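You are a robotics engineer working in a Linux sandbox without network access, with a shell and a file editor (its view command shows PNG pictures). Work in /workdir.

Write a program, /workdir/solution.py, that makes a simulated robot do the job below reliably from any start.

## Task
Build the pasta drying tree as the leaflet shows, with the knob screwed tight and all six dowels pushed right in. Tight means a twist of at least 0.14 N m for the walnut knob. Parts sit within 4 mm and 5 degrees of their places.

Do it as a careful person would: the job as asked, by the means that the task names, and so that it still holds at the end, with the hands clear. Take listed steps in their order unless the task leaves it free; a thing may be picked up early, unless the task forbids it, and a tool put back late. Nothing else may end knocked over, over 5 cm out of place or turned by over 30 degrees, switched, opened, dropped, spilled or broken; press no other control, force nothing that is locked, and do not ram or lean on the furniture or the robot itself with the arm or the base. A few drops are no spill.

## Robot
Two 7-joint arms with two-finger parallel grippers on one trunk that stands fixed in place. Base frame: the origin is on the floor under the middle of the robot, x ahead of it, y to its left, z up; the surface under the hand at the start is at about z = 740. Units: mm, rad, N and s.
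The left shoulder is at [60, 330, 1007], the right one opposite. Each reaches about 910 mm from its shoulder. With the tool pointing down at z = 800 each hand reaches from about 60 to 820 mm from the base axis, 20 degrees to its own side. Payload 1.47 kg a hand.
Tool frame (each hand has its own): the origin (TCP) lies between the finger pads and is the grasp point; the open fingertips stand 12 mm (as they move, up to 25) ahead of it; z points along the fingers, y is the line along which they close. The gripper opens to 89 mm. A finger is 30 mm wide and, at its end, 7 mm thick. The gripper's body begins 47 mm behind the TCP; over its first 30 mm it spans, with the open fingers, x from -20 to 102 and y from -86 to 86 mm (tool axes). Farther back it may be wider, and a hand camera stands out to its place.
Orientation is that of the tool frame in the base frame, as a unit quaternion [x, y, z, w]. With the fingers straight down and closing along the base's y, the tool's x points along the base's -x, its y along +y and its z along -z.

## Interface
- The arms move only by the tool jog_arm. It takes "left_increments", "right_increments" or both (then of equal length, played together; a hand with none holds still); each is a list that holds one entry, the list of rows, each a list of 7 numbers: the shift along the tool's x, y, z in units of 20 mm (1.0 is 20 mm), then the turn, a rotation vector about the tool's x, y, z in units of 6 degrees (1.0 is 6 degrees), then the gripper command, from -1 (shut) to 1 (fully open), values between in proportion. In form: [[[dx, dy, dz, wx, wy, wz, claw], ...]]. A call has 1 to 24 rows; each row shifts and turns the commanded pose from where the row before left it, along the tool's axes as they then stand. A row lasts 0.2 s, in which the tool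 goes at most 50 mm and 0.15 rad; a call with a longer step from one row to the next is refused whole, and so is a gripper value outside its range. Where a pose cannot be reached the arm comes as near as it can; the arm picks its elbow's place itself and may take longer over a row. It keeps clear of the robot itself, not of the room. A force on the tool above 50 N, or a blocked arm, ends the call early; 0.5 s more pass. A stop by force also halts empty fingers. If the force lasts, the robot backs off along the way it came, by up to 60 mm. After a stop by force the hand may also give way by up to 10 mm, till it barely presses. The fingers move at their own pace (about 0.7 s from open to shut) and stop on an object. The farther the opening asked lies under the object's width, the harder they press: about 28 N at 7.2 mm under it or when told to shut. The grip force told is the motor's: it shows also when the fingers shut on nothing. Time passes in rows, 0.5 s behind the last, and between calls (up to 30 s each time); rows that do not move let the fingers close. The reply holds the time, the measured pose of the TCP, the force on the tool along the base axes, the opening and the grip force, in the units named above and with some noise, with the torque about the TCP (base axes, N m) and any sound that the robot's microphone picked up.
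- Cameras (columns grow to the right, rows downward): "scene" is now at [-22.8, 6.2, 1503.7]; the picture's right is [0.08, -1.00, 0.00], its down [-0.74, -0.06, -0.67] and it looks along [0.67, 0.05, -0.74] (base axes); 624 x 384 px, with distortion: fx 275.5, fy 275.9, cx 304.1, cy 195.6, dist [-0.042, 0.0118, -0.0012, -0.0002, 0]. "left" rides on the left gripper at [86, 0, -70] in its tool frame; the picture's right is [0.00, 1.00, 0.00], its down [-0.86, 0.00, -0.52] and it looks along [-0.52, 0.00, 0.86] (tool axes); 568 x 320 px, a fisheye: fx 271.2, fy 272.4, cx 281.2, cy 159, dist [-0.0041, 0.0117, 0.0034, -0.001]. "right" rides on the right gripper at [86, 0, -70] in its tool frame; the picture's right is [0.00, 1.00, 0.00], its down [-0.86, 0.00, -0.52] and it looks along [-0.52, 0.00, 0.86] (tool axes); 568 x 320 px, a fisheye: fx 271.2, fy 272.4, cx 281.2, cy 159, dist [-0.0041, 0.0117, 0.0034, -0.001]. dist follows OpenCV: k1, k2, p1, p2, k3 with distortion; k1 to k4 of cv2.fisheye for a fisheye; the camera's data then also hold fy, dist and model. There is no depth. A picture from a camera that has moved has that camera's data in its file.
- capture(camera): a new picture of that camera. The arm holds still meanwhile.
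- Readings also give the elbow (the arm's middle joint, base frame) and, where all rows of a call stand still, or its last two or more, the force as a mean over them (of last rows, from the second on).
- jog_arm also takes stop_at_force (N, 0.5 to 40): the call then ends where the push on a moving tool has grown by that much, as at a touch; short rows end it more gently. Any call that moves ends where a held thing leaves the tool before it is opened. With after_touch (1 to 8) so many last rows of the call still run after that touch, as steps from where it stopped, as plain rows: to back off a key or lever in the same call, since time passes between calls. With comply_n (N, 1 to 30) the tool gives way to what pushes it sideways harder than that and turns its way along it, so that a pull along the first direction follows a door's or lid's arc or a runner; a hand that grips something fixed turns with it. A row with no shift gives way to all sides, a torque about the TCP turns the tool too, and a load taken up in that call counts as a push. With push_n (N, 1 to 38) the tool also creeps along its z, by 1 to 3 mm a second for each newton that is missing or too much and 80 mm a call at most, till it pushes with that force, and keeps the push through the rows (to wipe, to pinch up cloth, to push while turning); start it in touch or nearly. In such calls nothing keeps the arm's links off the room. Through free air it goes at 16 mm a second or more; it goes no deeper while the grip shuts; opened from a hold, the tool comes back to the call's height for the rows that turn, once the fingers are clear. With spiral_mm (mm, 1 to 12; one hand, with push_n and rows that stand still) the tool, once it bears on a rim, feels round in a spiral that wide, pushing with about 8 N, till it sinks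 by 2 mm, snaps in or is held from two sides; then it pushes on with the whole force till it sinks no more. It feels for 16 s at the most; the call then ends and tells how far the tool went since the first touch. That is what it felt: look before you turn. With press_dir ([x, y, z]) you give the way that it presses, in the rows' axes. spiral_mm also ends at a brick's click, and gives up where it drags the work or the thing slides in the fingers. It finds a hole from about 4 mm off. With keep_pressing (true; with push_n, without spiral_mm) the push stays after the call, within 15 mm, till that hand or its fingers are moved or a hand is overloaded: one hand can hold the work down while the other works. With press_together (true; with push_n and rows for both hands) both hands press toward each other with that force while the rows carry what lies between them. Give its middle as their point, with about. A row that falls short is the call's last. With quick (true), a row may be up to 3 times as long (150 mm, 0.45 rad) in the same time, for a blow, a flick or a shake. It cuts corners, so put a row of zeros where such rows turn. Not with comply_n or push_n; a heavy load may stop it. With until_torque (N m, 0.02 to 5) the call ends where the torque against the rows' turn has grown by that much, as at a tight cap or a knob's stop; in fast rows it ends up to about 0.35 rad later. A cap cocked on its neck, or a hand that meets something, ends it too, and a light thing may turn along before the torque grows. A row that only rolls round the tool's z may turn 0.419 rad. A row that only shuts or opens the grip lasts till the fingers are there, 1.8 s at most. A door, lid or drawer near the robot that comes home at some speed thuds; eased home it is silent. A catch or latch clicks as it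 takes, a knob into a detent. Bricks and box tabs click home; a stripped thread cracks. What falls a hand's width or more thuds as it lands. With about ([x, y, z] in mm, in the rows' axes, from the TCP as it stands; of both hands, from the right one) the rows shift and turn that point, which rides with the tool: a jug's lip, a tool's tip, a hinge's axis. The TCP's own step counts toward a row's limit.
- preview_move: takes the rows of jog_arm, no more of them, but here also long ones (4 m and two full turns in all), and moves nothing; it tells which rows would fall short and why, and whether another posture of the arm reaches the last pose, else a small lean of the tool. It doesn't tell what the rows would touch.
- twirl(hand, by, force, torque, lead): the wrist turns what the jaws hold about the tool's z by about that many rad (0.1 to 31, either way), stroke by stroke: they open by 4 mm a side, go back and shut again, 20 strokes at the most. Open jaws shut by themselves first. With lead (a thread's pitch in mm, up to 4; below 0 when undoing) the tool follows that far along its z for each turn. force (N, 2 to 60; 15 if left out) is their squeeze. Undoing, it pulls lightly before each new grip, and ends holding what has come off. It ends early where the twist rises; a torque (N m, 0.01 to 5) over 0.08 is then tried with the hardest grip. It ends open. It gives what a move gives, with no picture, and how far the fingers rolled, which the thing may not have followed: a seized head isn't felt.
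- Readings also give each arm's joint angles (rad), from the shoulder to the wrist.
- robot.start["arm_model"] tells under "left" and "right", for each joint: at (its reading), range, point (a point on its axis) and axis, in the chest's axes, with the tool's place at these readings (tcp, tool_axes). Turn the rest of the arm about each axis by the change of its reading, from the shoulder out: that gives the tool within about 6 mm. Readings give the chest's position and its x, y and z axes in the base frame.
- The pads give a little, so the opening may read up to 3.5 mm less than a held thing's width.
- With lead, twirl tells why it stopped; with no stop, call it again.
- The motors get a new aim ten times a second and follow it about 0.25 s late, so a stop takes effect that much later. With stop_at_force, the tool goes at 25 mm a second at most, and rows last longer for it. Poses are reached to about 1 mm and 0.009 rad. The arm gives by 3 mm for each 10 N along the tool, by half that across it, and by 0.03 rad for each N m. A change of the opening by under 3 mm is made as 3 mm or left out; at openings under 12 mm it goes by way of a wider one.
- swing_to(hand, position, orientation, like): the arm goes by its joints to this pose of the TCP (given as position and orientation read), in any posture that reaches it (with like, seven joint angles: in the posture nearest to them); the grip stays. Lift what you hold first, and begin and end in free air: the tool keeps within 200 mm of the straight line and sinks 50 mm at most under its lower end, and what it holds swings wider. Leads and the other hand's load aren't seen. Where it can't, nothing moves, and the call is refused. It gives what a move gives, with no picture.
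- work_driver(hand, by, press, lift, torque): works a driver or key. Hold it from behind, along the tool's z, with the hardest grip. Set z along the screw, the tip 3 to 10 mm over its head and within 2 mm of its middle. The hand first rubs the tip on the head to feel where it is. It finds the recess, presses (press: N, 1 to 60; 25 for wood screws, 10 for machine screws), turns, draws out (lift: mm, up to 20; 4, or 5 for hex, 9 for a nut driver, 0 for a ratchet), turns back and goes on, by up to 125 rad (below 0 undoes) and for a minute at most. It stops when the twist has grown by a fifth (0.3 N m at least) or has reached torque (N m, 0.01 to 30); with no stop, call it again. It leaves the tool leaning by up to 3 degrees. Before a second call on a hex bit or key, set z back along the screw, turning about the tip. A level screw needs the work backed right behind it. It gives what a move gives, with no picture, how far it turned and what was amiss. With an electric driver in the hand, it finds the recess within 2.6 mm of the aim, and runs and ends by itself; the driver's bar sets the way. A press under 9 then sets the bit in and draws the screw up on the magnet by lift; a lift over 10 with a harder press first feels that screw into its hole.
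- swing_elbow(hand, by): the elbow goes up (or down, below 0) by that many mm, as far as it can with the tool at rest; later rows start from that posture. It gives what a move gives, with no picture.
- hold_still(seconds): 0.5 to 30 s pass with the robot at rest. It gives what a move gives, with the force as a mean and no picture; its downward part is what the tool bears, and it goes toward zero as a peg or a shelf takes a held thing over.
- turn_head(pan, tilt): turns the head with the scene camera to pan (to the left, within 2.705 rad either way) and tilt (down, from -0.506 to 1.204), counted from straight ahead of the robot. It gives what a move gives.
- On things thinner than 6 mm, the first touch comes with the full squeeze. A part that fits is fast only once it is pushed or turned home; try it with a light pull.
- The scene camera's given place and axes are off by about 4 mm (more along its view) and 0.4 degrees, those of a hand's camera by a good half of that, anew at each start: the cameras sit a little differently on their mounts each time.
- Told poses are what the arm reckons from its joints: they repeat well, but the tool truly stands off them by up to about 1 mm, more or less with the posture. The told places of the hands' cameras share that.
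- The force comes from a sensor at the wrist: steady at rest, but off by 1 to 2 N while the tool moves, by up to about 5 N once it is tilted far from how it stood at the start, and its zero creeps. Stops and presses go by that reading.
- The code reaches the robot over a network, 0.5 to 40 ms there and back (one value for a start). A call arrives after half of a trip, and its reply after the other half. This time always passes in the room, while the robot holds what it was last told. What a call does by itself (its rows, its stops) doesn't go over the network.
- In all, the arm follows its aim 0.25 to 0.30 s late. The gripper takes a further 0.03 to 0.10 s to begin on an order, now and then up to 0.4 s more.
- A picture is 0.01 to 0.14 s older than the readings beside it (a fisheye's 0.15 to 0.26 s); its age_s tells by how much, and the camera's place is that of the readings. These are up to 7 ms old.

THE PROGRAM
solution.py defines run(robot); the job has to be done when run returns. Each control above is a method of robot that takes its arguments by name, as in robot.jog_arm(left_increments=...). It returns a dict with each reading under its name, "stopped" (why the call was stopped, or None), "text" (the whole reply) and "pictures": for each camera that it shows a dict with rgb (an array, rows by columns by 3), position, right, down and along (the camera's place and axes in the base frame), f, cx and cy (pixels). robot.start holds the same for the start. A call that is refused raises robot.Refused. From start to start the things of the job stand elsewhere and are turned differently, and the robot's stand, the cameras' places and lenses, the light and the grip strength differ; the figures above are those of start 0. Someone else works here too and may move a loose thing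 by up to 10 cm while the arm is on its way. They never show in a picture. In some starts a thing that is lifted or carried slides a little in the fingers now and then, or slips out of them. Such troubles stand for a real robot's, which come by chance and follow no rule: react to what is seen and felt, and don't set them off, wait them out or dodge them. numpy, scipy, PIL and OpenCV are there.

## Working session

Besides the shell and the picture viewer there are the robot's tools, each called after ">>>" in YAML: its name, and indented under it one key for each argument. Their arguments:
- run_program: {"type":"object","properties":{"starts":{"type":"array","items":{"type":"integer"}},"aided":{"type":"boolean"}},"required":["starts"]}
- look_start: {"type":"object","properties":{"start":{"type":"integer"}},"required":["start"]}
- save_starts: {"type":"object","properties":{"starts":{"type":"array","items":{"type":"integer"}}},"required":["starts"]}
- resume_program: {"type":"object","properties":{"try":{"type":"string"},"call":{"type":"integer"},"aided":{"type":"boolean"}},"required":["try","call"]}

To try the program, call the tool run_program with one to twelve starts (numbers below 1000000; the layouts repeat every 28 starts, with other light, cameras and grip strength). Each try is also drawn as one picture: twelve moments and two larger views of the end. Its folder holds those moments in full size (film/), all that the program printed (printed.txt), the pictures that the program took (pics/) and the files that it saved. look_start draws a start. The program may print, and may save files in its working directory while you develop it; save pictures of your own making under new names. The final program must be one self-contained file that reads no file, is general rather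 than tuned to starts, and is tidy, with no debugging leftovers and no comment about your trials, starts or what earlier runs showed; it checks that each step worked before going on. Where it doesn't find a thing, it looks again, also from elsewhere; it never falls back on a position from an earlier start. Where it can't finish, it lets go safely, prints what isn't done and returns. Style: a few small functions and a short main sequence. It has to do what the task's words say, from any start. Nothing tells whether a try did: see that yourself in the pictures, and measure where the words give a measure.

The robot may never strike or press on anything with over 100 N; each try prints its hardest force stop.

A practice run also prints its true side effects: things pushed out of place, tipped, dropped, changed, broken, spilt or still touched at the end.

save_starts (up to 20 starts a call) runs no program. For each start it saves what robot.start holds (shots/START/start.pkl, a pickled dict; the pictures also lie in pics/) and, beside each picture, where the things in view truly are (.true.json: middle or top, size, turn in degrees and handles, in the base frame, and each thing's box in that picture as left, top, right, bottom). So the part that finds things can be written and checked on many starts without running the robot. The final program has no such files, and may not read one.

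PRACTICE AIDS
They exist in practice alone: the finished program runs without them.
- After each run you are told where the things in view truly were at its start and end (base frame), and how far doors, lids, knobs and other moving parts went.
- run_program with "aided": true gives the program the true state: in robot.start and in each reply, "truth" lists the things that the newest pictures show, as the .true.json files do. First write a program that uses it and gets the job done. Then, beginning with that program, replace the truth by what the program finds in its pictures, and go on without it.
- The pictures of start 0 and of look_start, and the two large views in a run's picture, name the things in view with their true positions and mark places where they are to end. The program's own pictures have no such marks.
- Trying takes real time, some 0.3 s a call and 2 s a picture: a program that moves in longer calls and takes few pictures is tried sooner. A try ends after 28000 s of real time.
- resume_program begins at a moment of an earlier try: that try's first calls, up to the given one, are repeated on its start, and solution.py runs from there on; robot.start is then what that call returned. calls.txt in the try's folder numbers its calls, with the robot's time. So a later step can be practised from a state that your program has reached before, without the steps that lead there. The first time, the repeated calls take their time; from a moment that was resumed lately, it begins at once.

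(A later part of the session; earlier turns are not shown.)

```bash
cd /workdir; cat src/00*.py src/10*.py src/20*.py
```

```text
"""Builds the pasta drying tree: post into foot, hub, knob, then six dowels.

Poses are 4 x 4 matrices in the base frame; lengths are in mm, angles in degrees unless they are
joint angles. A part's own z is its axis, and its own x is the normal of one of its flats.
"""
import copy
from contextlib import suppress
from itertools import product

import cv2
import numpy as np
from scipy.spatial.transform import Rotation

X, Y, Z = np.eye(3)
TABLE = 740.0
FOOT_RADIUS, SOCKET_TOP, SOCKET_DEPTH = 85.0, 64.0, 40.0
POST_SHOULDER, POST_TENON, POST_LENGTH, POST_CORNERS = 270.0, 304.0, 316.0, 30.0
HUB_FLAT, HUB_HEIGHT, KNOB_HEIGHT = 40.0, 36.0, 36.0
HOLE_HEIGHT, HOLE_SLOPE, HOLE_DEPTH = 20.0, 8.0, 26.0
DOWEL_LENGTH, REST_HEIGHT = 200.0, 17.0
LENGTHS = {"foot": SOCKET_TOP, "disc": SOCKET_TOP, "post": POST_LENGTH, "hub": HUB_HEIGHT, "block": HUB_HEIGHT,
           "knob": KNOB_HEIGHT, "dowel": DOWEL_LENGTH, "rest": REST_HEIGHT}
OPEN, ARM_GIVE, KNOB_TORQUE = 89.0, 0.42, 0.22


class Trouble(Exception):
    """A step did not work out."""


# ---------------------------------------------------------------- geometry

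def unit(v):
    return np.asarray(v, float) / np.linalg.norm(v)


def pose(at=(0, 0, 0), turn=(0, 0, 0)):
    """A pose from a place and a rotation vector in degrees."""
    T = np.eye(4)
    T[:3, :3], T[:3, 3] = Rotation.from_rotvec(turn, degrees=True).as_matrix(), at
    return T


def frame(at, z, x):
    """The pose at a place with this z axis and its x axis as near to x as may be."""
    z = unit(z)
    y = unit(np.cross(z, x))
    T = pose(at)
    T[:3, :3] = np.column_stack([np.cross(y, z), y, z])
    return T


def inv(T):
    return np.linalg.inv(T)


def carry(T, points):
    return np.asarray(points, float) @ T[:3, :3].T + T[:3, 3]


def moved(T, by):
    """The pose shifted along the base axes."""
    return pose(by) @ T


def turn_of(T):
    return Rotation.from_matrix(T[:3, :3]).as_rotvec(degrees=True)


def heading(v):
    return np.degrees(np.arctan2(v[1], v[0]))


def level(angle):
    return np.array([np.cos(np.radians(angle)), np.sin(np.radians(angle)), 0])


def wrap(angle, period=360):
    return (angle + period / 2) % period - period / 2


def apart(a, b):
    """Distance over the table between two places."""
    return np.hypot(a[0] - b[0], a[1] - b[1])


def leaning(at, towards, tilt):
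    """Tool pose with the fingers tilted from straight down to a heading, the camera on top."""
    return pose(at, towards * Z) @ pose(turn=180 * X) @ pose(turn=tilt * Y)


# ---------------------------------------------------------------- shapes of the parts

def ring(sides, radius, z=0.0):
    """Corners of a regular polygon whose flats lie at this radius."""
    a = (np.arange(sides) + 0.5) * 2 * np.pi / sides
    return np.column_stack([np.cos(a), np.sin(a), 0 * a]) * radius / np.cos(np.pi / sides) + z * Z


def solid(sides, *profile):
    return np.vstack([ring(sides, radius, z) for radius, z in profile])


def hole_mouth(face):
    """Pose of a dowel hole in the hub's frame; its z points out along the dowel."""
    return pose(turn=60 * face * Z) @ pose((HUB_FLAT, 0, HOLE_HEIGHT), (90 - HOLE_SLOPE) * Y)


# Each part: convex solids, the colour channel that sets it off, and rims of dark holes.
DISC = solid(240, (83, 0), (84.7, 3), (84.7, 20), (84, 22.6), (82.5, 24.8), (79.5, 26))
HUB = solid(6, (39, 0), (HUB_FLAT, 1), (HUB_FLAT, 35), (39, HUB_HEIGHT))
HUB_OVER = pose(HUB_HEIGHT * Z, 180 * X)
BORE = [ring(6, 9.1, HUB_HEIGHT), carry(HUB_OVER, ring(6, 9.1, HUB_HEIGHT))]
SHAPES = {
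    "foot": ([DISC], "blue", [ring(6, 13.1, SOCKET_TOP)]),
    "disc": ([DISC], "blue", []),
    "post": ([solid(6, (11, 0), (13, 2), (13, POST_SHOULDER)),
              solid(6, (9, POST_SHOULDER), (9, POST_TENON - 2), (7, POST_TENON))], "warm", []),
    "hub": ([HUB], "warm", BORE + [carry(hole_mouth(k) @ pose(turn=HOLE_SLOPE * Y), ring(16, 5.0)) for k in range(6)]),
    "block": ([HUB], "warm", BORE),
    "knob": ([solid(32, (12.7, 0), (12.7, 4), (10, 8.6)),
              solid(32, (10, 8.6), (16.6, 16.5), (16.6, 27.6), (15.1, 30.6), (3, 36.2))], "warm", []),
    "dowel": ([solid(24, (3.5, 0), (5, 1.5), (5, DOWEL_LENGTH - 1.5), (3.5, DOWEL_LENGTH))], "blue", []),
}


def kind_of(name):
    return name.split()[0]


def fingertip(width):
    """How far the fingertips stand ahead of the TCP at an opening."""
    return np.interp(width, (0, 15, 30, 45, 60, 75, OPEN), (23.3, 23.5, 23, 21.5, 19, 15.3, 10.3))


# ---------------------------------------------------------------- seeing

HAND_CAMERA = frame((86, 0, -70), (-0.517, 0, 0.856), Y)
CHANNELS = {"light": (0.33, 0.34, 0.33), "blue": (0, 0.2, 0.8), "warm": (2.2, -2, -0.2)}


class View:
    """A picture together with the pose of the camera that took it."""

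    def __init__(self, picture, camera=None):
        self.lens = picture
        self.rgb = cv2.GaussianBlur(picture["rgb"].astype(np.float32), (0, 0), 0.6)
        self.camera = camera if camera is not None else frame(
            picture["position"], picture["along"], picture["right"])
        self.clear = np.zeros(self.rgb.shape[:2], np.uint8)
        self.clear[3:-3, 3:-3] = 1

    def project(self, points):
        x, y, z = np.moveaxis(carry(inv(self.camera), points), -1, 0)
        k = self.lens["dist"]
        if self.lens["model"] == "fisheye":
            r = np.hypot(x, y) + 1e-9
            a = np.minimum(np.arctan2(r, z), 1.6)
            scale = a * np.polyval([k[3], k[2], k[1], k[0], 1], a * a) / r
            u, v = x * scale, y * scale
        else:
            x, y = x / np.maximum(z, 1), y / np.maximum(z, 1)
            r2 = np.minimum(x * x + y * y, 3)
            scale = np.polyval([k[4], k[1], k[0], 1], r2)
            u = x * scale + 2 * k[2] * x * y + k[3] * (r2 + 2 * x * x)
            v = y * scale + 2 * k[3] * x * y + k[2] * (r2 + 2 * y * y)
        return np.stack([u * self.lens["f"] + self.lens["cx"],
                         v * self.lens["fy"] + self.lens["cy"]], -1)

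    def hide(self, corners):
        """Marks the pixels behind a convex body as hidden."""
        if carry(inv(self.camera), corners)[:, 2].max() < 0:
            return
        halfway = (corners[:, None] + corners).reshape(-1, 3) / 2
        hull = cv2.convexHull(self.project(halfway).round().astype(np.int32))
        cv2.fillConvexPoly(self.clear, hull, 0)
        cv2.polylines(self.clear, [hull], True, 0, 5)

    def edges(self, points, along, bright, channel, reach):
        """Looks across model edges for a step in colour, up to reach pixels off.

        Gives where each was found, its normal, and which are in view and which were found."""
        at = self.project(points)
        t = self.project(points + 0.1 * along) - at
        t /= np.linalg.norm(t, axis=1, keepdims=True) + 1e-12
        n = t[:, ::-1] * (1, -1)
        n *= np.sign(((self.project(points + 0.1 * bright) - at) * n).sum(1, keepdims=True))
        s = np.arange(-reach - 1, reach + 1.01, 0.25)
        line = at[:, None] + s[:, None] * n[:, None]
        colours = sum(sample(self.rgb, line + k * t[:, None]) for k in (-1, 0, 1)) / 3
        steps, s = colours[:, 6:] - colours[:, :-6], s[3:-3]
        if channel == "any":
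            rise = np.linalg.norm(steps, axis=2)
        else:
            rise = steps @ np.array(CHANNELS[channel])
        i = np.clip((rise * (1 - 0.5 * (s / reach) ** 2)).argmax(1), 2, len(s) - 3)
        a, b, c = (rise[np.arange(len(i)), i + k] for k in (-2, 0, 2))
        off = s[i] + 0.25 * np.clip((a - c) / np.minimum(a - 2 * b + c, -1e-6), -2, 2)
        found = at + off[:, None] * n
        in_view = sample(self.clear, at[None], cv2.INTER_NEAREST)[0] > 0
        in_view &= sample(self.clear, found[None], cv2.INTER_NEAREST)[0] > 0
        return found, n, in_view, in_view & (b > 6) & (np.abs(off) < reach - 0.3)


def sample(image, pixels, how=cv2.INTER_CUBIC):
    pixels = np.clip(pixels, -100, 2000).astype(np.float32)
    return cv2.remap(image, pixels[..., 0], pixels[..., 1], how)


def along_edges(corners, inside, spacing):
    """Points spread round a closed outline, with its direction and the way to its inside."""
    sides = np.roll(corners, -1, 0) - corners
    lengths = np.linalg.norm(sides, axis=1)
    ends = np.cumsum(lengths)
    s = np.arange(spacing / 2, ends[-1], spacing)
    i = np.searchsorted(ends, s)
    points = corners[i] + sides[i] * (1 - (ends[i] - s) / lengths[i])[:, None]
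    return points, sides[i] / lengths[i, None], (inside - points) / 10


def outline(name, eye, channel=None):
    """The edges of a part as seen from an eye given in the part's frame."""
    solids, usual, rims = SHAPES[name]
    centre = np.vstack(solids).mean(0)
    spacing = np.clip(np.linalg.norm(centre - eye) / 90, 1.5, 4)
    axis = np.clip(eye[2], solids[0][:, 2].min(), solids[-1][:, 2].max()) * Z
    sight = inv(frame(eye, axis - eye, (0.31, 0.42, 0.85)))

    def flat(points):
        p = carry(sight, points)
        return (1000 * p[:, :2] / np.maximum(p[:, 2:], 1e-3)).astype(np.float32)

    hulls = [cv2.convexHull(flat(s), returnPoints=False)[:, 0] for s in solids]
    for corners, hull in zip(solids, hulls):
        edge = along_edges(corners[hull], corners.mean(0), spacing)
        free = np.ones(len(edge[0]), bool)
        for other, cover in zip(solids, hulls):
            if other is not corners:
                cover = flat(other[cover])
                free &= [cv2.pointPolygonTest(cover, (float(u), float(v)), True) < -2
                         for u, v in flat(edge[0])]
        if free.any():
            yield [part[free] for part in edge], channel or usual
    for rim in rims:
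        facing = unit(np.cross(rim[1] - rim[0], rim[2] - rim[1])) @ unit(eye - rim[0])
        if facing > 0.3:
            points, along, inward = along_edges(rim, rim.mean(0), spacing * 0.6)
            yield (points, along, -inward), channel or "light"


def fit(edges_from, T, views, about, leeway, reaches):
    """Moves a model from the pose T until its edges lie on those in the views.

    leeway is how far it may shift and turn along the axes of the pose about; reaches are the search
    widths in pixels, round by round. Gives the pose and the share of its visible edges that were
    met, counted along its worst axis."""
    x, leeway, rest = np.zeros(6), np.array(leeway, float), inv(about) @ T
    model = lambda x: about @ pose(x[:3], x[3:]) @ rest
    for reach in reaches:
        now, seen, good = model(x), [], []
        for view in views:
            for (points, along, bright), channel in edges_from(carry(inv(now), view.camera[:3, 3])):
                found, normal, visible, sharp = view.edges(
                    carry(now, points), along @ now[:3, :3].T, bright @ now[:3, :3].T, channel, reach)
                seen.append((view, points[visible], found[visible], normal[visible]))
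                good.extend(sharp[visible])
        if sum(good) < 12:
            return T, 0.0

        def misses(now):
            return np.concatenate([((view.project(carry(now, points)) - found) * normal).sum(1)
                                   for view, points, found, normal in seen])

        miss = misses(now)
        slope = np.column_stack([(misses(model(x + d)) - miss) / 0.01 for d in 0.01 * np.eye(6)])
        step = np.zeros(6)
        for spread in max(reach, 3) * np.array([1, 0.5, 0.3, 0.2, 0.2, 0.2]):
            weight = np.array(good) / (1 + ((miss + slope @ step) / spread) ** 2) ** 2 / (1 + spread ** 2)
            step = -np.linalg.solve(slope.T * weight @ slope + np.diag(leeway ** -2),
                                    slope.T * weight @ miss + x / leeway ** 2)
        x = x + step
    miss = misses(model(x))
    nudges = [pose(0.1 * X), pose(0.1 * Y), pose(0.1 * Z), pose(turn=0.2 * Z)]
    pulls = np.column_stack([misses(model(x) @ nudge) - miss for nudge in nudges]) ** 2 + 1e-7
    return model(x), (np.array(good) / (1 + miss ** 4) @ pulls / pulls.sum(0)).min()


def fit_part(name, T, views, about, leeway, channel=None):
    return fit(lambda eye: outline(kind_of(name), eye, channel), T, views, about, leeway, (12, 8, 5, 3, 3, 2, 2, 2))


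def finger_edges(width):
    """The outline of the open finger pads as the hand's own camera sees it."""
    tip, y = fingertip(width), width / 2
    lines = [((15.5, y + 2.7, tip), (15.5, y + 5.2, tip), Z, 6),
             ((15.5, y + 7, tip - 1.5), (15.5, y + 7, tip - 13), Y, 8),
             ((12, y - 1.04, tip - 0.5), (-12, y - 0.76, tip - 0.5), -Y, 12),
             ((-15, y, tip - 4), (-15, y, tip - 30), -Y, 12)]
    rows = [np.array([p, unit(np.subtract(b, a)), out]) * (1, side, 1)
            for side in (1, -1) for a, b, out, n in lines for p in np.linspace(a, b, n)]
    return [(np.swapaxes(rows, 0, 1), "light")]


def band(a, low, high):
    return (a >= low) & (a <= high)


def bar(u, v, length, low, high):
    return (np.abs(u) < length / 2) & band(np.abs(v), low, high)


# For each thing: the height of its map, its size, its possible headings and its patches of colour.
PATTERNS = {
    "foot": (26, 110, [0], lambda u, v: {"white": band(np.hypot(u, v), 58, 78), "not white": np.hypot(u, v) < 24,
                                         "not pale": band(np.hypot(u, v), 92, 104)}),
    "hub": (22, 76, [0], lambda u, v: {"beech": band(np.hypot(u, v), 16, 36),
                                       "paint": band(np.hypot(u, v), 58, 72)}),
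    "knob": (20, 40, [0], lambda u, v: {"walnut": np.hypot(u, v) < 13, "paint": band(np.hypot(u, v), 27, 38)}),
    "post": (15, 170, range(0, 180, 3), lambda u, v: {
        "beech": bar(u, v, 300, 0, 9), "paint": bar(u, v, 340, 22, 34)}),
    "dowel": (10, 120, range(0, 180, 2), lambda u, v: {
        "pale": bar(u, v, 200, 0, 3), "not pale": bar(u, v, 240, 0, 14) & ~bar(u, v, 210, 0, 9)}),
    "rest": (17, 170, range(0, 180, 2), lambda u, v: {
        "pale": bar(u, v, 200, 0, 110) & (np.abs(v % 40 - 20) < 3),
        "not pale": bar(u, v, 240, 0, 125) & ((np.abs(v % 40 - 20) > 12) | (np.abs(u) > 105))}),
    "leaflet": (0, 230, range(-30, 31, 2), lambda u, v: {
        "pale": bar(v, u - 20, 410, 0, 20), "paint": bar(v, u + 15, 410, 0, 15)}),
}


class Plan:
    """A view redrawn as a map of one level over the table, sorted into kinds of surface."""

    CELL = 2.5
    GRID = np.stack(np.meshgrid(np.arange(250, 1100, CELL), np.arange(-760, 760, CELL), [TABLE],
                                indexing="ij"), -1)[:, :, 0]

    def __init__(self, view, height):
        pixels = view.project(self.GRID + height * Z)
        rgb = np.log(np.maximum(sample(view.rgb, pixels, cv2.INTER_LINEAR), 4))
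        self.seen = (sample(view.clear, pixels, cv2.INTER_NEAREST) > 0) & (rgb.max(2) > np.log(12))
        tint = rgb[..., ::2] - rgb[..., 1:2]
        middle = tint[self.seen & band(self.GRID[..., 0], 450, 850) & (np.abs(self.GRID[..., 1]) < 600)]
        if len(middle) < 500:
            raise Trouble("the table is not in view")
        green = np.median(middle[middle[:, 0] <= np.percentile(middle[:, 0], 30)], 0)
        red, blue = np.moveaxis(tint - green, 2, 0)
        bare = (self.seen & (np.abs(red) < 0.1) & (np.abs(blue) < 0.12)).astype(np.float32)
        nearby = lambda a: cv2.blur(a, (71, 71))
        usual = np.median(rgb[bare > 0, 1])
        light = rgb[..., 1] - (nearby(bare * rgb[..., 1]) + 0.01 * usual) / (nearby(bare) + 0.01)
        pale = (light + blue > 0.15) & (red > 0.06)
        glare = rgb[..., 0] > np.log(235)
        beech = (red - blue > 0.55 - 0.2 * glare) & (red > 0.25) & (light > -0.45)
        self.kinds = {
            "paint": (bare > 0) | ((red < 0.28) & (blue < -0.03) & (np.abs(light - 0.1) < 0.25)),
            "beech": beech, "walnut": (red > 0.3) & (light < -0.25),
            "pale": pale, "not pale": ~pale, "white": pale & ~beech, "not white": beech | ~pale}

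    def table_top(self):
        """The pose of the table's top, and its half length and width."""
        paint = cv2.morphologyEx((self.kinds["paint"] & self.seen).astype(np.uint8), cv2.MORPH_OPEN, np.ones((5, 5)))
        _, labels, sizes, _ = cv2.connectedComponentsWithStats(paint)
        cells = self.GRID[labels == 1 + sizes[1:, -1].argmax(), :2].astype(np.float32)
        centre, size, angle = cv2.minAreaRect(cells)
        return pose((*centre, TABLE), angle * Z), np.divide(size, 2)

    def share(self, kind, patch):
        """For each cell, the share of a patch round it that shows this kind of surface."""
        shown = np.where(self.seen, self.kinds[kind], 0.4).astype(np.float32)
        return cv2.filter2D(shown, -1, (patch / patch.sum()).astype(np.float32), borderType=cv2.BORDER_CONSTANT)


def sightings(kind, view, count=1, near=None):
    """The best matches of a thing's pattern in a view, as score, place and heading."""
    height, size, headings, patches = PATTERNS[kind]
    plan = Plan(view, height)
    half = size // plan.CELL
    x, y = np.mgrid[-half:half + 1, -half:half + 1] * plan.CELL
    best, turned = np.zeros((2, *plan.seen.shape))
    for angle in headings:
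        c, s, _ = level(angle)
        score = np.prod([plan.share(*patch) for patch in patches(c * x + s * y, c * y - s * x).items()], 0)
        turned[score > best] = angle
        best = np.maximum(best, score)
    if near is not None:
        best *= np.maximum(0, 1 - (np.linalg.norm((plan.GRID - near)[..., :2], axis=2) / 200) ** 2)
    found = []
    for _ in range(count):
        cell = np.unravel_index(best.argmax(), best.shape)
        found.append((best[cell], plan.GRID[cell], turned[cell]))
        u, v, _ = np.moveaxis(carry(inv(pose(plan.GRID[cell], turned[cell] * Z)), plan.GRID), -1, 0)
        best[bar(u, v, 2 * size, 0, size if len(headings) == 1 else 15)] = 0
    return foundcat: 'src/00*.py': No such file or directory
```

```bash
cd /workdir; cat src/30*.py src/40*.py
```

```text
# ---------------------------------------------------------------- moving

STILL = [np.zeros(6)]


def beads(a, b, radius):
    """Balls (x, y, z, radius) strung from a to b."""
    count = int(np.linalg.norm(np.subtract(b, a)) / max(radius, 12)) + 2
    return np.column_stack([np.linspace(a, b, count), np.full(count, radius)])


def placed(T, balls):
    """Balls carried by a pose, or by each of a stack of poses."""
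    centres = balls[:, :3] @ np.swapaxes(T[..., :3, :3], -1, -2) + T[..., None, :3, 3]
    return np.concatenate([centres, np.broadcast_to(balls[:, 3:], centres[..., :1].shape)], -1)


BULK = {
    "foot": np.vstack([(0, 0, 42, 36), *[(*p, 20) for p in ring(16, 66, 8)], *[(*p, 22) for p in ring(8, 38, 4)]]),
    "post": beads(10 * Z, 305 * Z, 16),
    "hub": np.array([(*p, 23) for p in ring(6, 23, 18)]),
    "knob": np.array([(0, 0, 19, 19)]),
    "dowel": beads(0 * Z, DOWEL_LENGTH * Z, 6),
    "rest": np.vstack([beads((-100, v, REST_HEIGHT), (100, v, REST_HEIGHT), 6) for v in range(-100, 101, 40)]),
}


def hand_bulk(width):
    """The gripper and its camera as balls in the tool frame."""
    y, tip = width / 2, fingertip(width)
    finger = np.array([(9, y + 4, tip - 6, 6), (-9, y + 4, tip - 6, 6), (9, y + 4, tip - 18, 7),
                       (-9, y + 4, tip - 18, 7), (0, y + 8, tip - 36, 16), (0, y + 17, tip - 56, 21),
                       (0, 42, -80, 28)])
    return np.vstack([finger, finger * (1, -1, 1, 1), beads((0, 0, -90), (0, 0, -200), 44),
                      (86, 0, -76, 27), (62, 0, -112, 24), (-55, 0, -110, 24)])


class Arm:
    """The kinematics of one arm. Postures come in stacks, one row of joint angles each."""

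    REST = np.array([0, 0, 0, 1.8, 0, 0.6, 0])
    STIFF = np.array([0.3, 0.3, 1, 0.3, 0.3, 0.1, 0.1])

    def __init__(self, start, side):
        model = start["arm_model"][side]
        chest = np.array(start["chest position"])
        self.zero, (self.low, self.high) = np.array(model["at"]), np.transpose(model["range"])
        self.home = frame(chest + model["tcp"], model["tool_axes"][2], model["tool_axes"][0])
        self.lines, self.twists = np.zeros((7, 4, 2)), np.zeros((7, 4, 4))
        for i, (point, axis) in enumerate(zip(chest + model["point"], map(unit, model["axis"]))):
            self.lines[i] = np.column_stack([(*point, 1), (*axis, 0)])
            self.twists[i, :3] = np.column_stack([np.cross(np.eye(3), axis), np.cross(point, axis)])
        self.shoulder = self.lines[0, :3, 0]

    def chain(self, q):
        """Tool poses, with a point on each joint's axis and that axis."""
        T, lines = np.eye(4), []
        for angle, twist, line in zip((q - self.zero).T[..., None, None], self.twists, self.lines):
            T = T @ (np.eye(4) + np.sin(angle) * twist + (1 - np.cos(angle)) * (twist @ twist))
            lines.append(T @ line)
        lines = np.stack(lines, 1)
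        return T @ self.home, lines[..., :3, 0], lines[..., :3, 1]

    def solve(self, goals, q, relax=25):
        """Postures for tool poses, from first guesses; also tells which reach them."""
        for k in range(relax + 8):
            T, points, axes = self.chain(q)
            turn = Rotation.from_matrix(goals[..., :3, :3] @ np.swapaxes(T[:, :3, :3], 1, 2))
            miss = np.hstack([(goals[..., :3, 3] - T[:, :3, 3]) / 300, turn.as_rotvec()])[..., None]
            Jt = np.concatenate([np.cross(axes, T[:, None, :3, 3] - points) / 300, axes], 2)
            J = np.swapaxes(Jt, 1, 2)
            ease = ((self.REST - q) * self.STIFF * (0.3 if k < relax else 0))[..., None]
            damping = np.eye(6) * (1e-2 if k < relax else 3e-4)
            step = (Jt @ np.linalg.solve(J @ Jt + damping, miss - J @ ease) + ease)[..., 0]
            step /= np.maximum(1, np.abs(step).max(1, keepdims=True) / 0.4)
            q = np.clip(q + step, self.low + 0.15, self.high - 0.15)
        return q, np.linalg.norm(miss, axis=(1, 2)) < 0.002

    def guesses(self, goal):
        q = np.tile(self.REST, (6, 1))
        q[:, 0] = np.radians(heading(goal[:3, 3] - self.shoulder)) * self.lines[0, 2, 1]
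        q[:, 4], q[:, 5] = (-1.2, 0, 1.2) * 2, np.repeat((0.8, -0.6), 3)
        q[:, 6] = -q[:, 4]
        return q

    def strain(self, q):
        """Grows as a posture nears a joint's stop, a stretched elbow or a straight wrist."""
        to_stop = np.minimum(q - self.low, self.high - q)
        return (4 * np.maximum(0, 0.6 - to_stop).sum(1) + 3 * np.maximum(0, 1.1 - q[:, 3])
                + 2 * np.maximum(0, 0.3 - np.abs(q[:, 5])) + 0.1 * np.abs(q[:, 2::2]).sum(1))

    def column(self, radius):
        """The arm's fixed base as balls."""
        return np.array([(*self.shoulder - drop * Z, radius) for drop in (0, 80, 160, 240)])

    def bulk(self, q, carried):
        """The arm, from the middle of its upper part on, and what it carries as balls."""
        T, points, _ = self.chain(q)
        links = [points[:, a] + t * (points[:, b] - points[:, a]) for a, b, t in
                 [(1, 3, 0.6), (1, 3, 1), (3, 5, 0.25), (3, 5, 0.5), (3, 5, 0.75), (3, 5, 1), (5, 6, 1)]]
        radii = np.broadcast_to(np.array([75, 75, 65, 60, 60, 58, 52])[:, None], (len(q), 7, 1))
        return np.concatenate([np.concatenate([np.stack(links, 1), radii], 2), placed(T, carried)], 1)


class Hand(Arm):
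    """One arm of the robot with its gripper and camera."""

    def __init__(self, bench, side):
        super().__init__(bench.robot.start, side)
        self.bench, self.side, self.claw = bench, side, 1.0
        self.mount, self.trust = HAND_CAMERA, 0.0
        self.load, self.grasp = None, None

    def read(self, name):
        return np.array(self.bench.reply[f"{self.side}_{name}"])

    @property
    def tool(self):
        T = pose(self.read("position"))
        T[:3, :3] = Rotation.from_quat(self.read("orientation")).as_matrix()
        return T

    @property
    def other(self):
        return self.bench.left if self is self.bench.right else self.bench.right

    @property
    def width(self):
        return float(self.read("gripper_width"))

    def carried(self, width=None):
        balls = hand_bulk(self.width if width is None else width)
        return np.vstack([balls, placed(self.grasp, BULK[kind_of(self.load)])]) if self.load else balls

    def increments(self, rows):
        """Rows of shifts (mm) and turns (degrees) in the tool's axes as jog_arm takes them."""
        rows = [[*map(float, np.divide(row, (20, 20, 20, 6, 6, 6))), self.claw] for row in rows]
        return {f"{self.side}_increments": [rows]}

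    def jog(self, rows, **options):
        return not any(self.bench.call("jog_arm", **self.increments(rows[i:i + 24]), **options)["stopped"]
                       for i in range(0, len(rows), 24))

    def rows_to(self, goal, count):
        """Rows that take the tool straight to a pose."""
        way = inv(self.tool) @ goal
        shift, turn = way[:3, 3] / count, turn_of(way) / count
        return [[*carry(pose(turn=-turn * i), shift), *turn] for i in range(count)]

    def go(self, goal, step=20.0, exact=False, **options):
        """Moves the tool straight to a pose; False if it was stopped on the way."""
        for tolerance in (0.2, 1.0)[:1 + exact]:
            way = inv(self.tool) @ goal
            size = max(np.linalg.norm(way[:3, 3]), 3 * np.linalg.norm(turn_of(way)))
            if size > tolerance and not self.jog(self.rows_to(goal, int(size / step) + 1) + STILL * 2, **options):
                return False
        return True

    def grip(self, width):
        self.claw = float(np.clip(2 * width / OPEN - 1, -1, 1))
        self.jog(STILL * 4)
        return self.width

    def open(self):
        if self.width < OPEN - 2:
            self.grip(OPEN)

    def choose(self, plans, width=None, spare=(), costs=0):
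        """Of several plans, each a row of tool poses, takes the easiest that is free all along.

        The things in spare may be touched after the first pose. Gives the plan's number and its
        first posture, or None."""
        plans = np.array(plans)
        if not len(plans):
            return None
        q = np.vstack([np.vstack([self.guesses(plan[0]), self.read("joint angles")]) for plan in plans])
        cost = np.repeat(costs + np.zeros(len(plans)), 7)
        for i, goals in enumerate(np.repeat(plans, 7, 0).swapaxes(0, 1)):
            q, reached = self.solve(goals, q, relax=0 if i else 35)
            first = q if i == 0 else first
            gap = self.bench.gap(self, self.bulk(q, self.carried(width)), spare if i else ())
            cost += (self.strain(q) + np.maximum(0, 1 - gap / 25)) / plans.shape[1]
            cost[~reached | (gap < (0 if i else 6))] = np.inf
        cost += 0.08 * np.abs(first - self.read("joint angles")).sum(1)
        return (cost.argmin() // 7, first[cost.argmin()]) if np.isfinite(cost.min()) else None

    def route(self, goal, detour, margin):
        """Postures that lead freely to a goal posture, keeping a held part low; none if no way is found."""
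        start, carried = self.read("joint angles"), self.carried()
        gap = lambda q: self.bench.gap(self, self.bulk(q, carried))
        ends = gap(np.array([start, goal]))

        def free(a, b):
            q = np.linspace(a, b, int(np.abs(b - a).max() / 0.03) + 2)
            need = np.min([end - 2 + 60 * np.abs(q - at).max(1) for end, at in zip(ends, (start, goal))], 0)
            return bool((gap(q) > np.minimum(need, margin)).all())

        if not detour and free(start, goal):
            return [goal]
        dice = self.bench.dice
        stops = start + dice.random((500, 1)) * (goal - start)
        stops += dice.normal(size=stops.shape) * dice.uniform(0.1 + 0.2 * detour, 0.7, (500, 1))
        stops = np.clip(stops, self.low + 0.25, self.high - 0.25)
        stops = stops[gap(stops) > margin + 10]
        height = self.chain(stops)[0][:, 2, 3] if self.load else 0
        outward, inward = [], []
        for q in stops[np.argsort((np.abs(stops - start) + np.abs(stops - goal)).sum(1) + height / 60)]:
            leaves, arrives = free(start, q), free(q, goal)
            if leaves and arrives:
                return [q, goal]
            pairs = [(q, b) for b in inward[:8]] if leaves else [(a, q) for a in outward[:8]] if arrives else []
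            for a, b in pairs:
                if free(a, b):
                    return [a, b, goal]
            outward += [q] * leaves
            inward += [q] * arrives
        return []

    def swing(self, goal):
        """Moves the joints straight to a posture; False if the arm strays from that way."""
        start, step = self.read("joint angles"), 0.3 if self.load else 0.45
        for q in np.linspace(start, goal, int(np.abs(goal - start).max() / step) + 2)[1:]:
            T = self.chain(q[None])[0][0]
            reply = self.bench.call("swing_to", hand=self.side, position=T[:3, 3].tolist(), like=q.tolist(),
                                    orientation=Rotation.from_matrix(T[:3, :3]).as_quat().tolist())
            if reply["stopped"]:
                raise Trouble(f"the {self.side} arm was stopped: {reply['stopped']}")
            if np.abs(self.read("joint angles") - q).max() > 0.3:
                return False
        return True

    def travel(self, plans, costs=0, **options):
        """Takes the arm to the start of the best plan and gives that plan's number.

        After a setback, or where the robot refuses a way, it tries other plans and detours."""
        costs = costs + min(self.bench.setbacks, 3) / 2 * self.bench.dice.random(len(plans))
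        for attempt in range(8):
            choice = self.choose(plans, costs=costs, **options)
            if choice is None:
                break
            with suppress(self.bench.robot.Refused):
                stops = self.route(choice[1], detour=attempt > 0, margin=min(25, 29 - 2.5 * attempt))
                if stops and all(self.swing(stop) for stop in stops):
                    self.bench.call("hold_still", seconds=0.6)
                    return choice[0]
            costs += [0.8 * (np.linalg.norm(plan[0] - plans[choice[0]][0]) < 60) for plan in plans]
        raise Trouble(f"the {self.side} hand cannot get there")

    def park(self):
        side = np.sign(self.shoulder[1])
        self.travel([[leaning((330, side * 620, 1080), side * 45, 30)]])

    def look(self):
        """Takes a picture. Open fingers in it show how the camera sits on its mount."""
        picture = self.bench.robot.capture(camera=self.side)["pictures"][self.side]
        if self.width > OPEN - 1 and self.trust < 0.97:
            T, share = fit(lambda eye: finger_edges(self.width), np.eye(4), [View(picture, HAND_CAMERA)],
                           np.eye(4), (2, 2, 3, 0.2, 0.2, 0.2), (14, 8, 4, 2, 2))
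            if share > self.trust:
                self.mount, self.trust = inv(T) @ HAND_CAMERA, share
        return self.bench.masked(View(picture, self.tool @ self.mount))


# ---------------------------------------------------------------- the things on the table

# The ways a thing may rest, the usual one first: the height of its middle, its heading, tilt and roll.
POSTURES = {
    "foot": [(32, turn, 0, 0) for turn in (0, 20, 40)],
    "rest": [(8.5, 0, 0, 0)],
    "post": [(height, turn, slope - 90, 0) for height, slope in ((13, 0), (33, 8), (33, -8)) for turn in (0, 180)],
    "hub": [(18, turn, 0, 0) for turn in (0, 20, 40)] + [(40, turn, 90, 0) for turn in range(0, 180, 20)]
    + [(34, turn, 20, roll) for turn in range(0, 360, 90) for roll in (0, 20, 40)],
    "knob": [(18, 0, 0, 0), (18, 0, 180, 0)]
    + [(17, turn, tilt, 0) for tilt in (75, 142) for turn in range(0, 360, 45)],
    "dowel": [(height, 0, slope - 90, 0) for height, slope in ((17, 0), (5, 0), (15, 6), (15, -6), (27, 0))],
}


class Bench:
    """The robot's hands, and where the things on its table are believed to be."""

    def __init__(self, robot):
        self.robot, self.reply = robot, robot.start
        self.hands = self.left, self.right = Hand(self, "left"), Hand(self, "right")
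        self.parts, self.built, self.setbacks, self.dice = {}, ["foot"], 0, np.random.default_rng(0)
        self.table, self.size, self.leaflet = None, None, pose((760, 0, TABLE))

    def call(self, control, **arguments):
        """Runs a control of the robot, and notices when a part has left the fingers."""
        self.reply = getattr(self.robot, control)(**arguments)
        for hand in self.hands:
            if hand.load and hand.width < OPENINGS[hand.load][1]:
                name, hand.load = hand.load, None
                raise Trouble(f"the {name} has slipped out of the fingers")
        return self.reply

    def go_both(self, left, right):
        """Moves both tools a short way at once."""
        self.call("jog_arm", **self.left.increments(self.left.rows_to(left, 1) + STILL),
                  **self.right.increments(self.right.rows_to(right, 1) + STILL))

    def inside(self, places):
        """How far places lie within the table's edge."""
        return (self.size - np.abs(carry(inv(self.table), places)[..., :2])).min(-1)

    def gap(self, hand, balls, spare=()):
        """For each set of balls, the least distance to the room, the parts and the other arm.

        A held part also has to stay over the table."""
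        other = hand.other
        things = np.vstack([other.bulk(other.read("joint angles")[None], other.carried())[0],
                            other.column(155), hand.column(120)]
                           + [placed(T, BULK[kind_of(name)]) for name, T in self.parts.items()
                              if name not in (*spare, hand.load, other.load)])
        centres, radii = balls[:, 1:, :3], balls[:, 1:, 3]
        squares = (centres ** 2).sum(-1)[..., None] - 2 * centres @ things[:, :3].T + (things[:, :3] ** 2).sum(1)
        u, v, w = np.moveaxis(carry(inv(self.leaflet), centres), -1, 0)
        gaps = [(np.sqrt(np.abs(squares)) - things[:, 3]).min(-1), w + 6,
                np.max([0.34 * w - 0.94 * u, np.abs(v) - 220, w - 275], 0),
                np.maximum(800 - np.abs(centres[..., 1]), w - 200)]
        over = self.inside(centres[:, -len(BULK[hand.load]):].mean(1)) / 4 if hand.load else np.inf
        return np.minimum((np.min(gaps, 0) - radii).min(-1), over)

    def masked(self, view):
        """The view with the fingers of both hands marked as hidden."""
        for hand in self.hands:
            y, tip = hand.width / 2, fingertip(hand.width)
            pad = product((-16, 16), (y - 1, y + 8), (tip, tip - 40))
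            link = [*product((-16, 16), (y + 3, y + 17), (tip - 26, tip - 42)),
                    *product((-20, 20), (12, 55), (-75, -60))]
            for corners, side in product((list(pad), link), (1, -1)):
                view.hide(carry(hand.tool, np.multiply(corners, (1, side, 1))))
        return view

    def cleared(self, view, name):
        """A copy of the view in which held parts, and those built on top of this one, are hidden."""
        view = copy.deepcopy(view)
        above = self.built[self.built.index(name) + 1:] if name in self.built else []
        held = [(hand.load, hand.tool @ hand.grasp) for hand in self.hands if hand.load]
        for other, T in held + [(other, self.parts[other]) for other in above]:
            for corners in SHAPES[kind_of(other)][0]:
                view.hide(carry(T, corners))
        return view

    def outlooks(self):
        """Views over the table: from the head, then from each free hand."""
        for pan, tilt in ((0, 0.85), (0.25, 0.75)):
            self.call("turn_head", pan=pan, tilt=tilt)
            yield View(self.robot.capture(camera="scene")["pictures"]["scene"])
        for hand, side in zip(self.hands, (1, -1)):
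            if not hand.load:
                hand.open()
                hand.travel([[leaning((x, side * 380, 1120), -side * 55, 70)] for x in (560, 500)], costs=(0, 1))
                view = hand.look()
                hand.park()
                yield view

    def survey(self):
        """Clears the view and finds the table, the tree and the loose parts.

        Where setbacks go on, the lesser matches of a part get their turn too."""
        for hand in self.hands:
            if hand.load and self.setbacks > 1:
                put_down(hand)
            if hand.load:
                hover(hand)
            else:
                hand.park()
        names = ["foot", "dowel"] if "knob" in self.built else ["foot", "rest", "post", "hub", "knob"]
        best = {name: 0.4 for name in names if name not in (*self.built[1:], self.left.load, self.right.load)}
        for view in self.outlooks():
            if self.table is None:
                self.table, self.size = Plan(view, 0).table_top()
                _, place, angle = sightings("leaflet", view)[0]
                self.leaflet = pose(place, angle * Z)
            for name in [name for name, score in best.items() if score < 0.55]:
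                found = sightings(name, self.cleared(view, "post" if name == "foot" else "foot"), 3)
                score, place, angle = max(found, key=lambda one: one[0] + 0.04 * self.setbacks * self.dice.random())
                print("SEAT sighting", name, round(score, 2), place, angle)
                if score > best[name] and self.inside(place) > 0:
                    best[name] = score
                    if name != "foot" or "post" not in self.built:
                        self.parts[name] = resting(name, place, angle)[0]
                    elif apart(place, self.parts[name][:3, 3]) > 18:
                        self.move(name, moved(self.parts[name], place - self.parts[name][:3, 3]))
            if min(best.values()) >= 0.55:
                return
        unknown = [name for name in best if name not in (*self.parts, "dowel")]
        if unknown:
            raise Trouble("not found: " + ", ".join(unknown))

    def guesses(self, name, view):
        """Poses near which a part may be, the likeliest first."""
        believed = self.parts[name]
        yield believed
        if name not in self.built[1:]:
            with suppress(Trouble):
                for _, place, angle in sightings(name, view, 2, near=middle(name, believed)):
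                    if name == "foot" and "post" in self.built:
                        yield moved(believed, place - believed[:3, 3])
                    else:
                        yield from resting(name, place, angle, view.camera[:3, 3])
        for (radius, count), turn in product(((0, 1), (10, 5), (24, 10)), (0, 20, -20) if name == "hub" else [0]):
            for k in range(count):
                yield moved(believed @ pose(turn=turn * Z), radius * level(360 * k / count))

    def find(self, name, view):
        """Measures a part that rests on the table or in the tree; False if the view does not show it."""
        shape = "block" if name == "hub" and name not in self.built else name
        shape = "disc" if name == "foot" and "post" in self.built else shape
        view, before, fits = self.cleared(view, name), middle(name, self.parts[name]), []
        for guess, channel in ((guess, channel) for guess in self.guesses(name, view) for channel in (None, "any")):
            askew = 0.006 < abs(guess[2, 2]) < 0.9999
            rise, lean = (8, 8) if askew else (1.5, 0.05)
            leeway = (15, 15, rise, lean, lean, 0.05 if shape == "disc" else 15)
            T, share = fit_part(shape, guess, [view], pose(middle(name, guess)), leeway, channel)
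            if not askew:
                T[2, 3] = guess[2, 3]
            sunk = carry(T, np.vstack(SHAPES[shape][0]))[:, 2].min() < TABLE - 6
            another = name == "dowel" and apart(middle(name, T), before) > 22
            fits.append((share - 0.35 * (sunk or another) - 0.1 * (askew or channel == "any"), share, T))
            if max(score for score, _, _ in fits) > max(0.9 - 0.005 * len(fits), 0.75):
                break
        _, share, T = max(fits, key=lambda result: result[0])
        if share > 0.55:
            self.move(name, T)
        return share > 0.55

    def build(self, name, T):
        self.parts[name] = T
        if name not in self.built:
            self.built.append(name)

    def move(self, name, T):
        """Notes a part's new pose. The tree moves as a whole and stays flat on the table."""
        if name in self.built:
            before, after = (frame(at[:3, 3] * (1, 1, 0), Z, at[:3, 0]) for at in (self.parts[name], T))
            self.parts.update({other: after @ inv(before) @ self.parts[other] for other in self.built})
        else:
            self.parts[name] = T


def middle(name, T):
    return carry(T, LENGTHS[kind_of(name)] / 2 * Z)


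def resting(kind, place, angle, eye=1e6 * Z):
    """The poses in which a part may rest at a place where its pattern was seen from an eye."""
    postures, sight = POSTURES[kind], place + PATTERNS[kind][0] * Z - eye
    return [pose(place + postures[0][0] * Z + sight * (height - postures[0][0]) / sight[2], (angle + turn) * Z)
            @ pose(turn=tilt * Y) @ pose(-LENGTHS[kind] / 2 * Z, roll * Z) for height, turn, tilt, roll in postures]
```

```bash
cd /workdir; cat src/50*.py
```

```text
# ---------------------------------------------------------------- handling parts

# For each part: the opening to come with, and the range of the opening once it is held.
OPENINGS = {"post": (50, 23, 31), "hub": (OPEN, 75, 82), "knob": (60, 28, 42), "dowel": (20, 5, 11.5)}


def fingers_low(G, width):
    """How far over the table the fingertips are at a tool pose."""
    corners = product((-15, 15), (-width / 2 - 7, width / 2 + 7), [fingertip(width)])
    return carry(G, list(corners))[:, 2].min() - TABLE


def slant(grasp):
    """The tilt of the tool at which a part in this grasp stands upright."""
    return np.degrees(np.arctan2(grasp[0, 2], -grasp[2, 2]))


def grasps(bench, name):
    """The tool poses that can take a resting part, each with a cost."""
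    T, found = bench.parts[name], []
    if name == "post":
        return [(T @ leaning((14.6, 0, z), 180, tilt), abs(z - 100) / 25 + abs(tilt - 75) / 10)
                for z in (70, 100, 135, 170) for tilt in (75, 90)]
    if name == "hub":
        best = 50 if apart(bench.parts["foot"][:3, 3], bench.right.shoulder) < 780 else 70
        ways = [(T, tilt, abs(tilt - best) / 12) for tilt in (35, 50, 60, 72)] + [(T @ HUB_OVER, 60, 6)]
        for (hub, tilt, cost), towards, short in product(ways, range(30, 390, 60), (0, 9)):
            G = hub @ leaning(28 * Z - short * level(towards), towards, tilt)
            if fingers_low(G, 84) > 4:
                found.append((G, cost + short / 6))
        return found
    if name == "knob":
        lying = abs(T[2, 2]) <= 0.9
        for turn, tilt in product(range(-180, 180, 30), (0, 35, 58, -32)):
            G = leaning(carry(T, 22 * Z), turn + lying * heading(T[:3, 2]), tilt) @ pose(-11 * Z)
            G = moved(G, max(0, 1.5 - fingers_low(G, 0)) * Z)
            askew = lying * abs(wrap(turn, 180))
            found.append((G, 100 + askew / 30 if askew else abs(slant(inv(G) @ T) - 5) / 3))
        return found
    for way, roll in product((1, -1), (0, 10, -10, 20, -20, 30, -30)):
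        axis = frame(middle(name, T), Z, way * T[:3, 2]) @ pose(-30 * X, roll * X)
        height = np.interp(carry(T, (100 - 30 * way) * Z)[2] - TABLE, (10.5, REST_HEIGHT, 27), (1, 7.5, 23))
        rise = height - fingers_low(axis @ leaning((0, 0, 0), 0, 55), 24)
        found.append((axis @ leaning(rise / np.cos(np.radians(roll)) * Z, 0, 55), abs(roll) / 12))
    return found


def backed(T, by=60):
    """A tool pose drawn back and up from T, along the faces of the fingers."""
    return T @ pose(by * (0.7 * T[2, :3] * (1, 0, 1) - Z))


def approaches(bench, name, barred=()):
    """The ways to pick a part up, as arguments for a hand's choose or travel.

    Those in which the fingers close along a barred line come last."""
    options = [(G, cost + 200 * sum(abs(G[:3, 1] @ line) > 0.99 for line in barred)) for G, cost in grasps(bench, name)]
    return dict(plans=[[backed(G), G, moved(G, 70 * Z)] for G, _ in options], costs=[cost for _, cost in options],
                spare=[name, "rest"], width=OPENINGS[name][0])


def change(name, before, after):
    """How far a part has moved, in mm and degrees. A knob's turn and a dowel's lengthwise shift count less."""
    turn = turn_of(inv(before) @ after) * ((0.3, 0.3, 0) if name == "knob" else 1)
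    shift = (middle(name, after) - middle(name, before)) @ before[:3, :3] * (1, 1, 0.4 if name == "dowel" else 1)
    return max(np.linalg.norm(shift), np.linalg.norm(turn))


def pick_up(hand, name):
    """Takes a part off the table, checking its place up to the moment the fingers close."""
    bench, (opening, least, most), barred = hand.bench, OPENINGS[name], []
    for _ in range(6):
        believed, ways = bench.parts[name], approaches(bench, name, barred)
        hand.open()
        planned = ways["plans"][hand.travel(**ways)][1]
        start = hand.tool
        if not bench.find(name, hand.look()):
            raise Trouble(f"the {name} is not where it was")
        if change(name, believed, bench.parts[name]) > 8:
            continue
        grasp = min((G for G, _ in grasps(bench, name)), key=lambda G: np.linalg.norm((G - planned) * (99, 99, 99, 1)))
        hand.grip(opening)
        hand.go(backed(grasp, 25))
        hand.go(grasp, exact=True, stop_at_force=7)
        believed, blocked = bench.parts[name], np.linalg.norm((hand.tool - grasp)[:3, 3]) > 2.5
        if blocked:
            barred.append(grasp[:3, 1])
        elif bench.find(name, hand.look()) and change(name, believed, bench.parts[name]) < 2.5:
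            break
        hand.go(start)
    else:
        raise Trouble(f"the {name} does not stay in place")
    if not least < hand.grip(0) < most:
        raise Trouble(f"the fingers missed the {name}")
    hand.load, hand.grasp = name, inv(hand.tool) @ bench.parts[name]
    if name == "dowel" and hand.grasp[2, 2] > 0:
        hand.grasp = hand.grasp @ pose(DOWEL_LENGTH * Z, 180 * X)
    hand.go(moved(hand.tool, 70 * Z), step=12)
    if name == "knob":
        check_load(hand, [hand.look()])


def rolls_in_fingers(hand):
    """The grasps that agree with the opening: the post, taken across its corners, may have rolled."""
    if hand.load != "post":
        return [hand.grasp]
    rolled = np.degrees(np.arccos(min(hand.width / POST_CORNERS, 1)))
    believed = wrap(heading(inv(hand.grasp)[:3, 1]) - 30, 60)
    return [hand.grasp @ pose(turn=(believed - roll) * Z) for roll in (rolled, -rolled)]


def check_load(hand, views):
    """Measures how the held part sits in the fingers, where it may have slid or turned."""
    name, tool, fits = hand.load, hand.tool, []
    leeway = (4, 0.5, 4, 0.5, 4, 4 if name == "post" else 0.5)
    for x, z, turn in product((0, 9, -9), (0, 9, -9), (0, 12, -12)):
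        for grasp, channel in product(rolls_in_fingers(hand), (None, "any")):
            guess = tool @ pose((x, 0, z), turn * Y) @ grasp
            held_at = carry(guess, inv(grasp)[2, 3] * Z)
            about = frame(held_at, guess[:3, 2], np.cross(tool[:3, 1], guess[:3, 2]))
            T, share = fit_part(name, guess, views, about, leeway, channel)
            fits.append((share - min(0.02 * change(name, tool @ grasp, T), 0.2), T))
        score, T = max(fits, key=lambda result: result[0])
        if score > 0.7:
            break
    if score < 0.25:
        raise Trouble(f"the {name} is not seen in the fingers")
    hand.grasp = inv(tool) @ T


def let_go(hand, back=60):
    """Opens the fingers round a part that stands by itself, and draws back."""
    if hand.load:
        hand.bench.parts[hand.load] = hand.tool @ hand.grasp
    hand.load = None
    hand.grip(min(hand.width + 22, OPEN))
    hand.go(backed(hand.tool, back))


def hover(hand, side=None):
    """Takes the held part to just over a free spot of the table, ready to be laid down.

    The spot lies near the given y, or else on the hand's own side."""
    bench, name = hand.bench, hand.load
    near = (560, (150 if hand is bench.left else -470) if side is None else side)
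    tilts = wrap(slant(hand.grasp) + np.array([90, -90] if name in ("post", "dowel") else [0, 90, -90, 180]))
    tilt = tilts[np.argmin(np.maximum(np.abs(tilts - 14), 52))]
    laid = leaning((0, 0, 0), 0, tilt)
    if name == "hub" and abs((laid @ hand.grasp)[2, 2]) < 0.5:
        laid = pose(turn=30 * X) @ laid
    height = TABLE - carry(laid @ hand.grasp, np.vstack(SHAPES[name][0]))[:, 2].min()
    others = np.vstack([placed(T, BULK[kind_of(other)]) for other, T in bench.parts.items() if other != name])
    spots = []
    for x, y, towards in product(range(440, 800, 60), range(-530, 500, 60), range(0, 360, 45)):
        G = pose((x, y, height), towards * Z) @ laid
        balls = placed(G @ hand.grasp, BULK[name])
        room = np.linalg.norm(balls[:, None, :2] - others[:, :2], axis=2).min()
        if room > 50 and bench.inside(balls[:, :3]).min() > 110:
            spots.append((apart(near, (x, y)) / 200 - min(room, 150) / 150, [moved(G, 30 * Z), moved(G, 8 * Z)]))
    spots = sorted(spots, key=lambda spot: spot[0])[:80]
    hand.travel([plan for _, plan in spots], costs=[cost for cost, _ in spots])


def put_down(hand, side=None):
    """Lays the held part on the table, upright if the grasp allows."""
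    hover(hand, side)
    hand.go(moved(hand.tool, -18 * Z), stop_at_force=3)
    hand.go(moved(hand.tool, -22 * Z), step=1.5, stop_at_force=3)
    press(hand, -Z, 1.5, rows=12)
    let_go(hand)


def bring_within_reach(hand, name):
    """Has the other hand fetch a part that this one cannot get at."""
    if hand.load != name and hand.choose(**approaches(hand.bench, name)) is None:
        hand.park()
        pick_up(hand.other, name)
        put_down(hand.other, 60)
        hand.other.park()


def find_hub_top(hand):
    """Looks at a side of the loose hub: the hole in it lies nearer to the top than to the underside."""
    bench, sides = hand.bench, [pose(HUB_FLAT * level(turn) + 18 * Z, turn * Z) for turn in range(0, 360, 60)]
    ways = list(product(sides, (0, 40, -40), range(0, 360, 90)))
    for _ in range(3):
        believed = bench.parts["hub"]
        hand.open()
        hand.travel([[believed @ side @ pose(turn=(askew - 90) * Y) @ pose(-195 * Z, roll * Z)
                      @ inv(HAND_CAMERA)] for side, askew, roll in ways], costs=[abs(way[1]) / 20 for way in ways])
        view = hand.look()
        if not bench.find("hub", view):
            break
        side = max((bench.parts["hub"] @ side for side in sides), key=lambda T: carry(inv(T), view.camera[:3, 3])[0])
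        upper, lower = sample(view.rgb, view.project(carry(side, [[4.5 * Z, -4.5 * Z]]))).sum(2)[0]
        print("SEAT top", upper, lower, unit(carry(inv(side), view.camera[:3, 3])))
        if unit(carry(inv(side), view.camera[:3, 3]))[0] > 0.6:
            bench.parts["hub"] = bench.parts["hub"] @ (HUB_OVER if lower < upper else np.eye(4))
            return
    raise Trouble("the hub is not where it was")


def take(hand, name):
    """Gets a part into a hand as building needs it: the hub from its top, the knob from straight above."""
    for _ in range(6):
        if hand.load != name:
            bring_within_reach(hand, name)
            if name == "hub":
                find_hub_top(hand)
            pick_up(hand, name)
        if abs(slant(hand.grasp)) <= {"hub": 90, "knob": 15}.get(name, 180):
            return
        put_down(hand, hand.tool[1, 3])
    raise Trouble(f"the {name} does not stay upright")


def press(hand, way, force, rows=10, **options):
    """Pushes the tool along a direction with a force."""
    hand.jog(STILL * rows, push_n=force, press_dir=(way @ hand.tool[:3, :3]).tolist(), **options)
```

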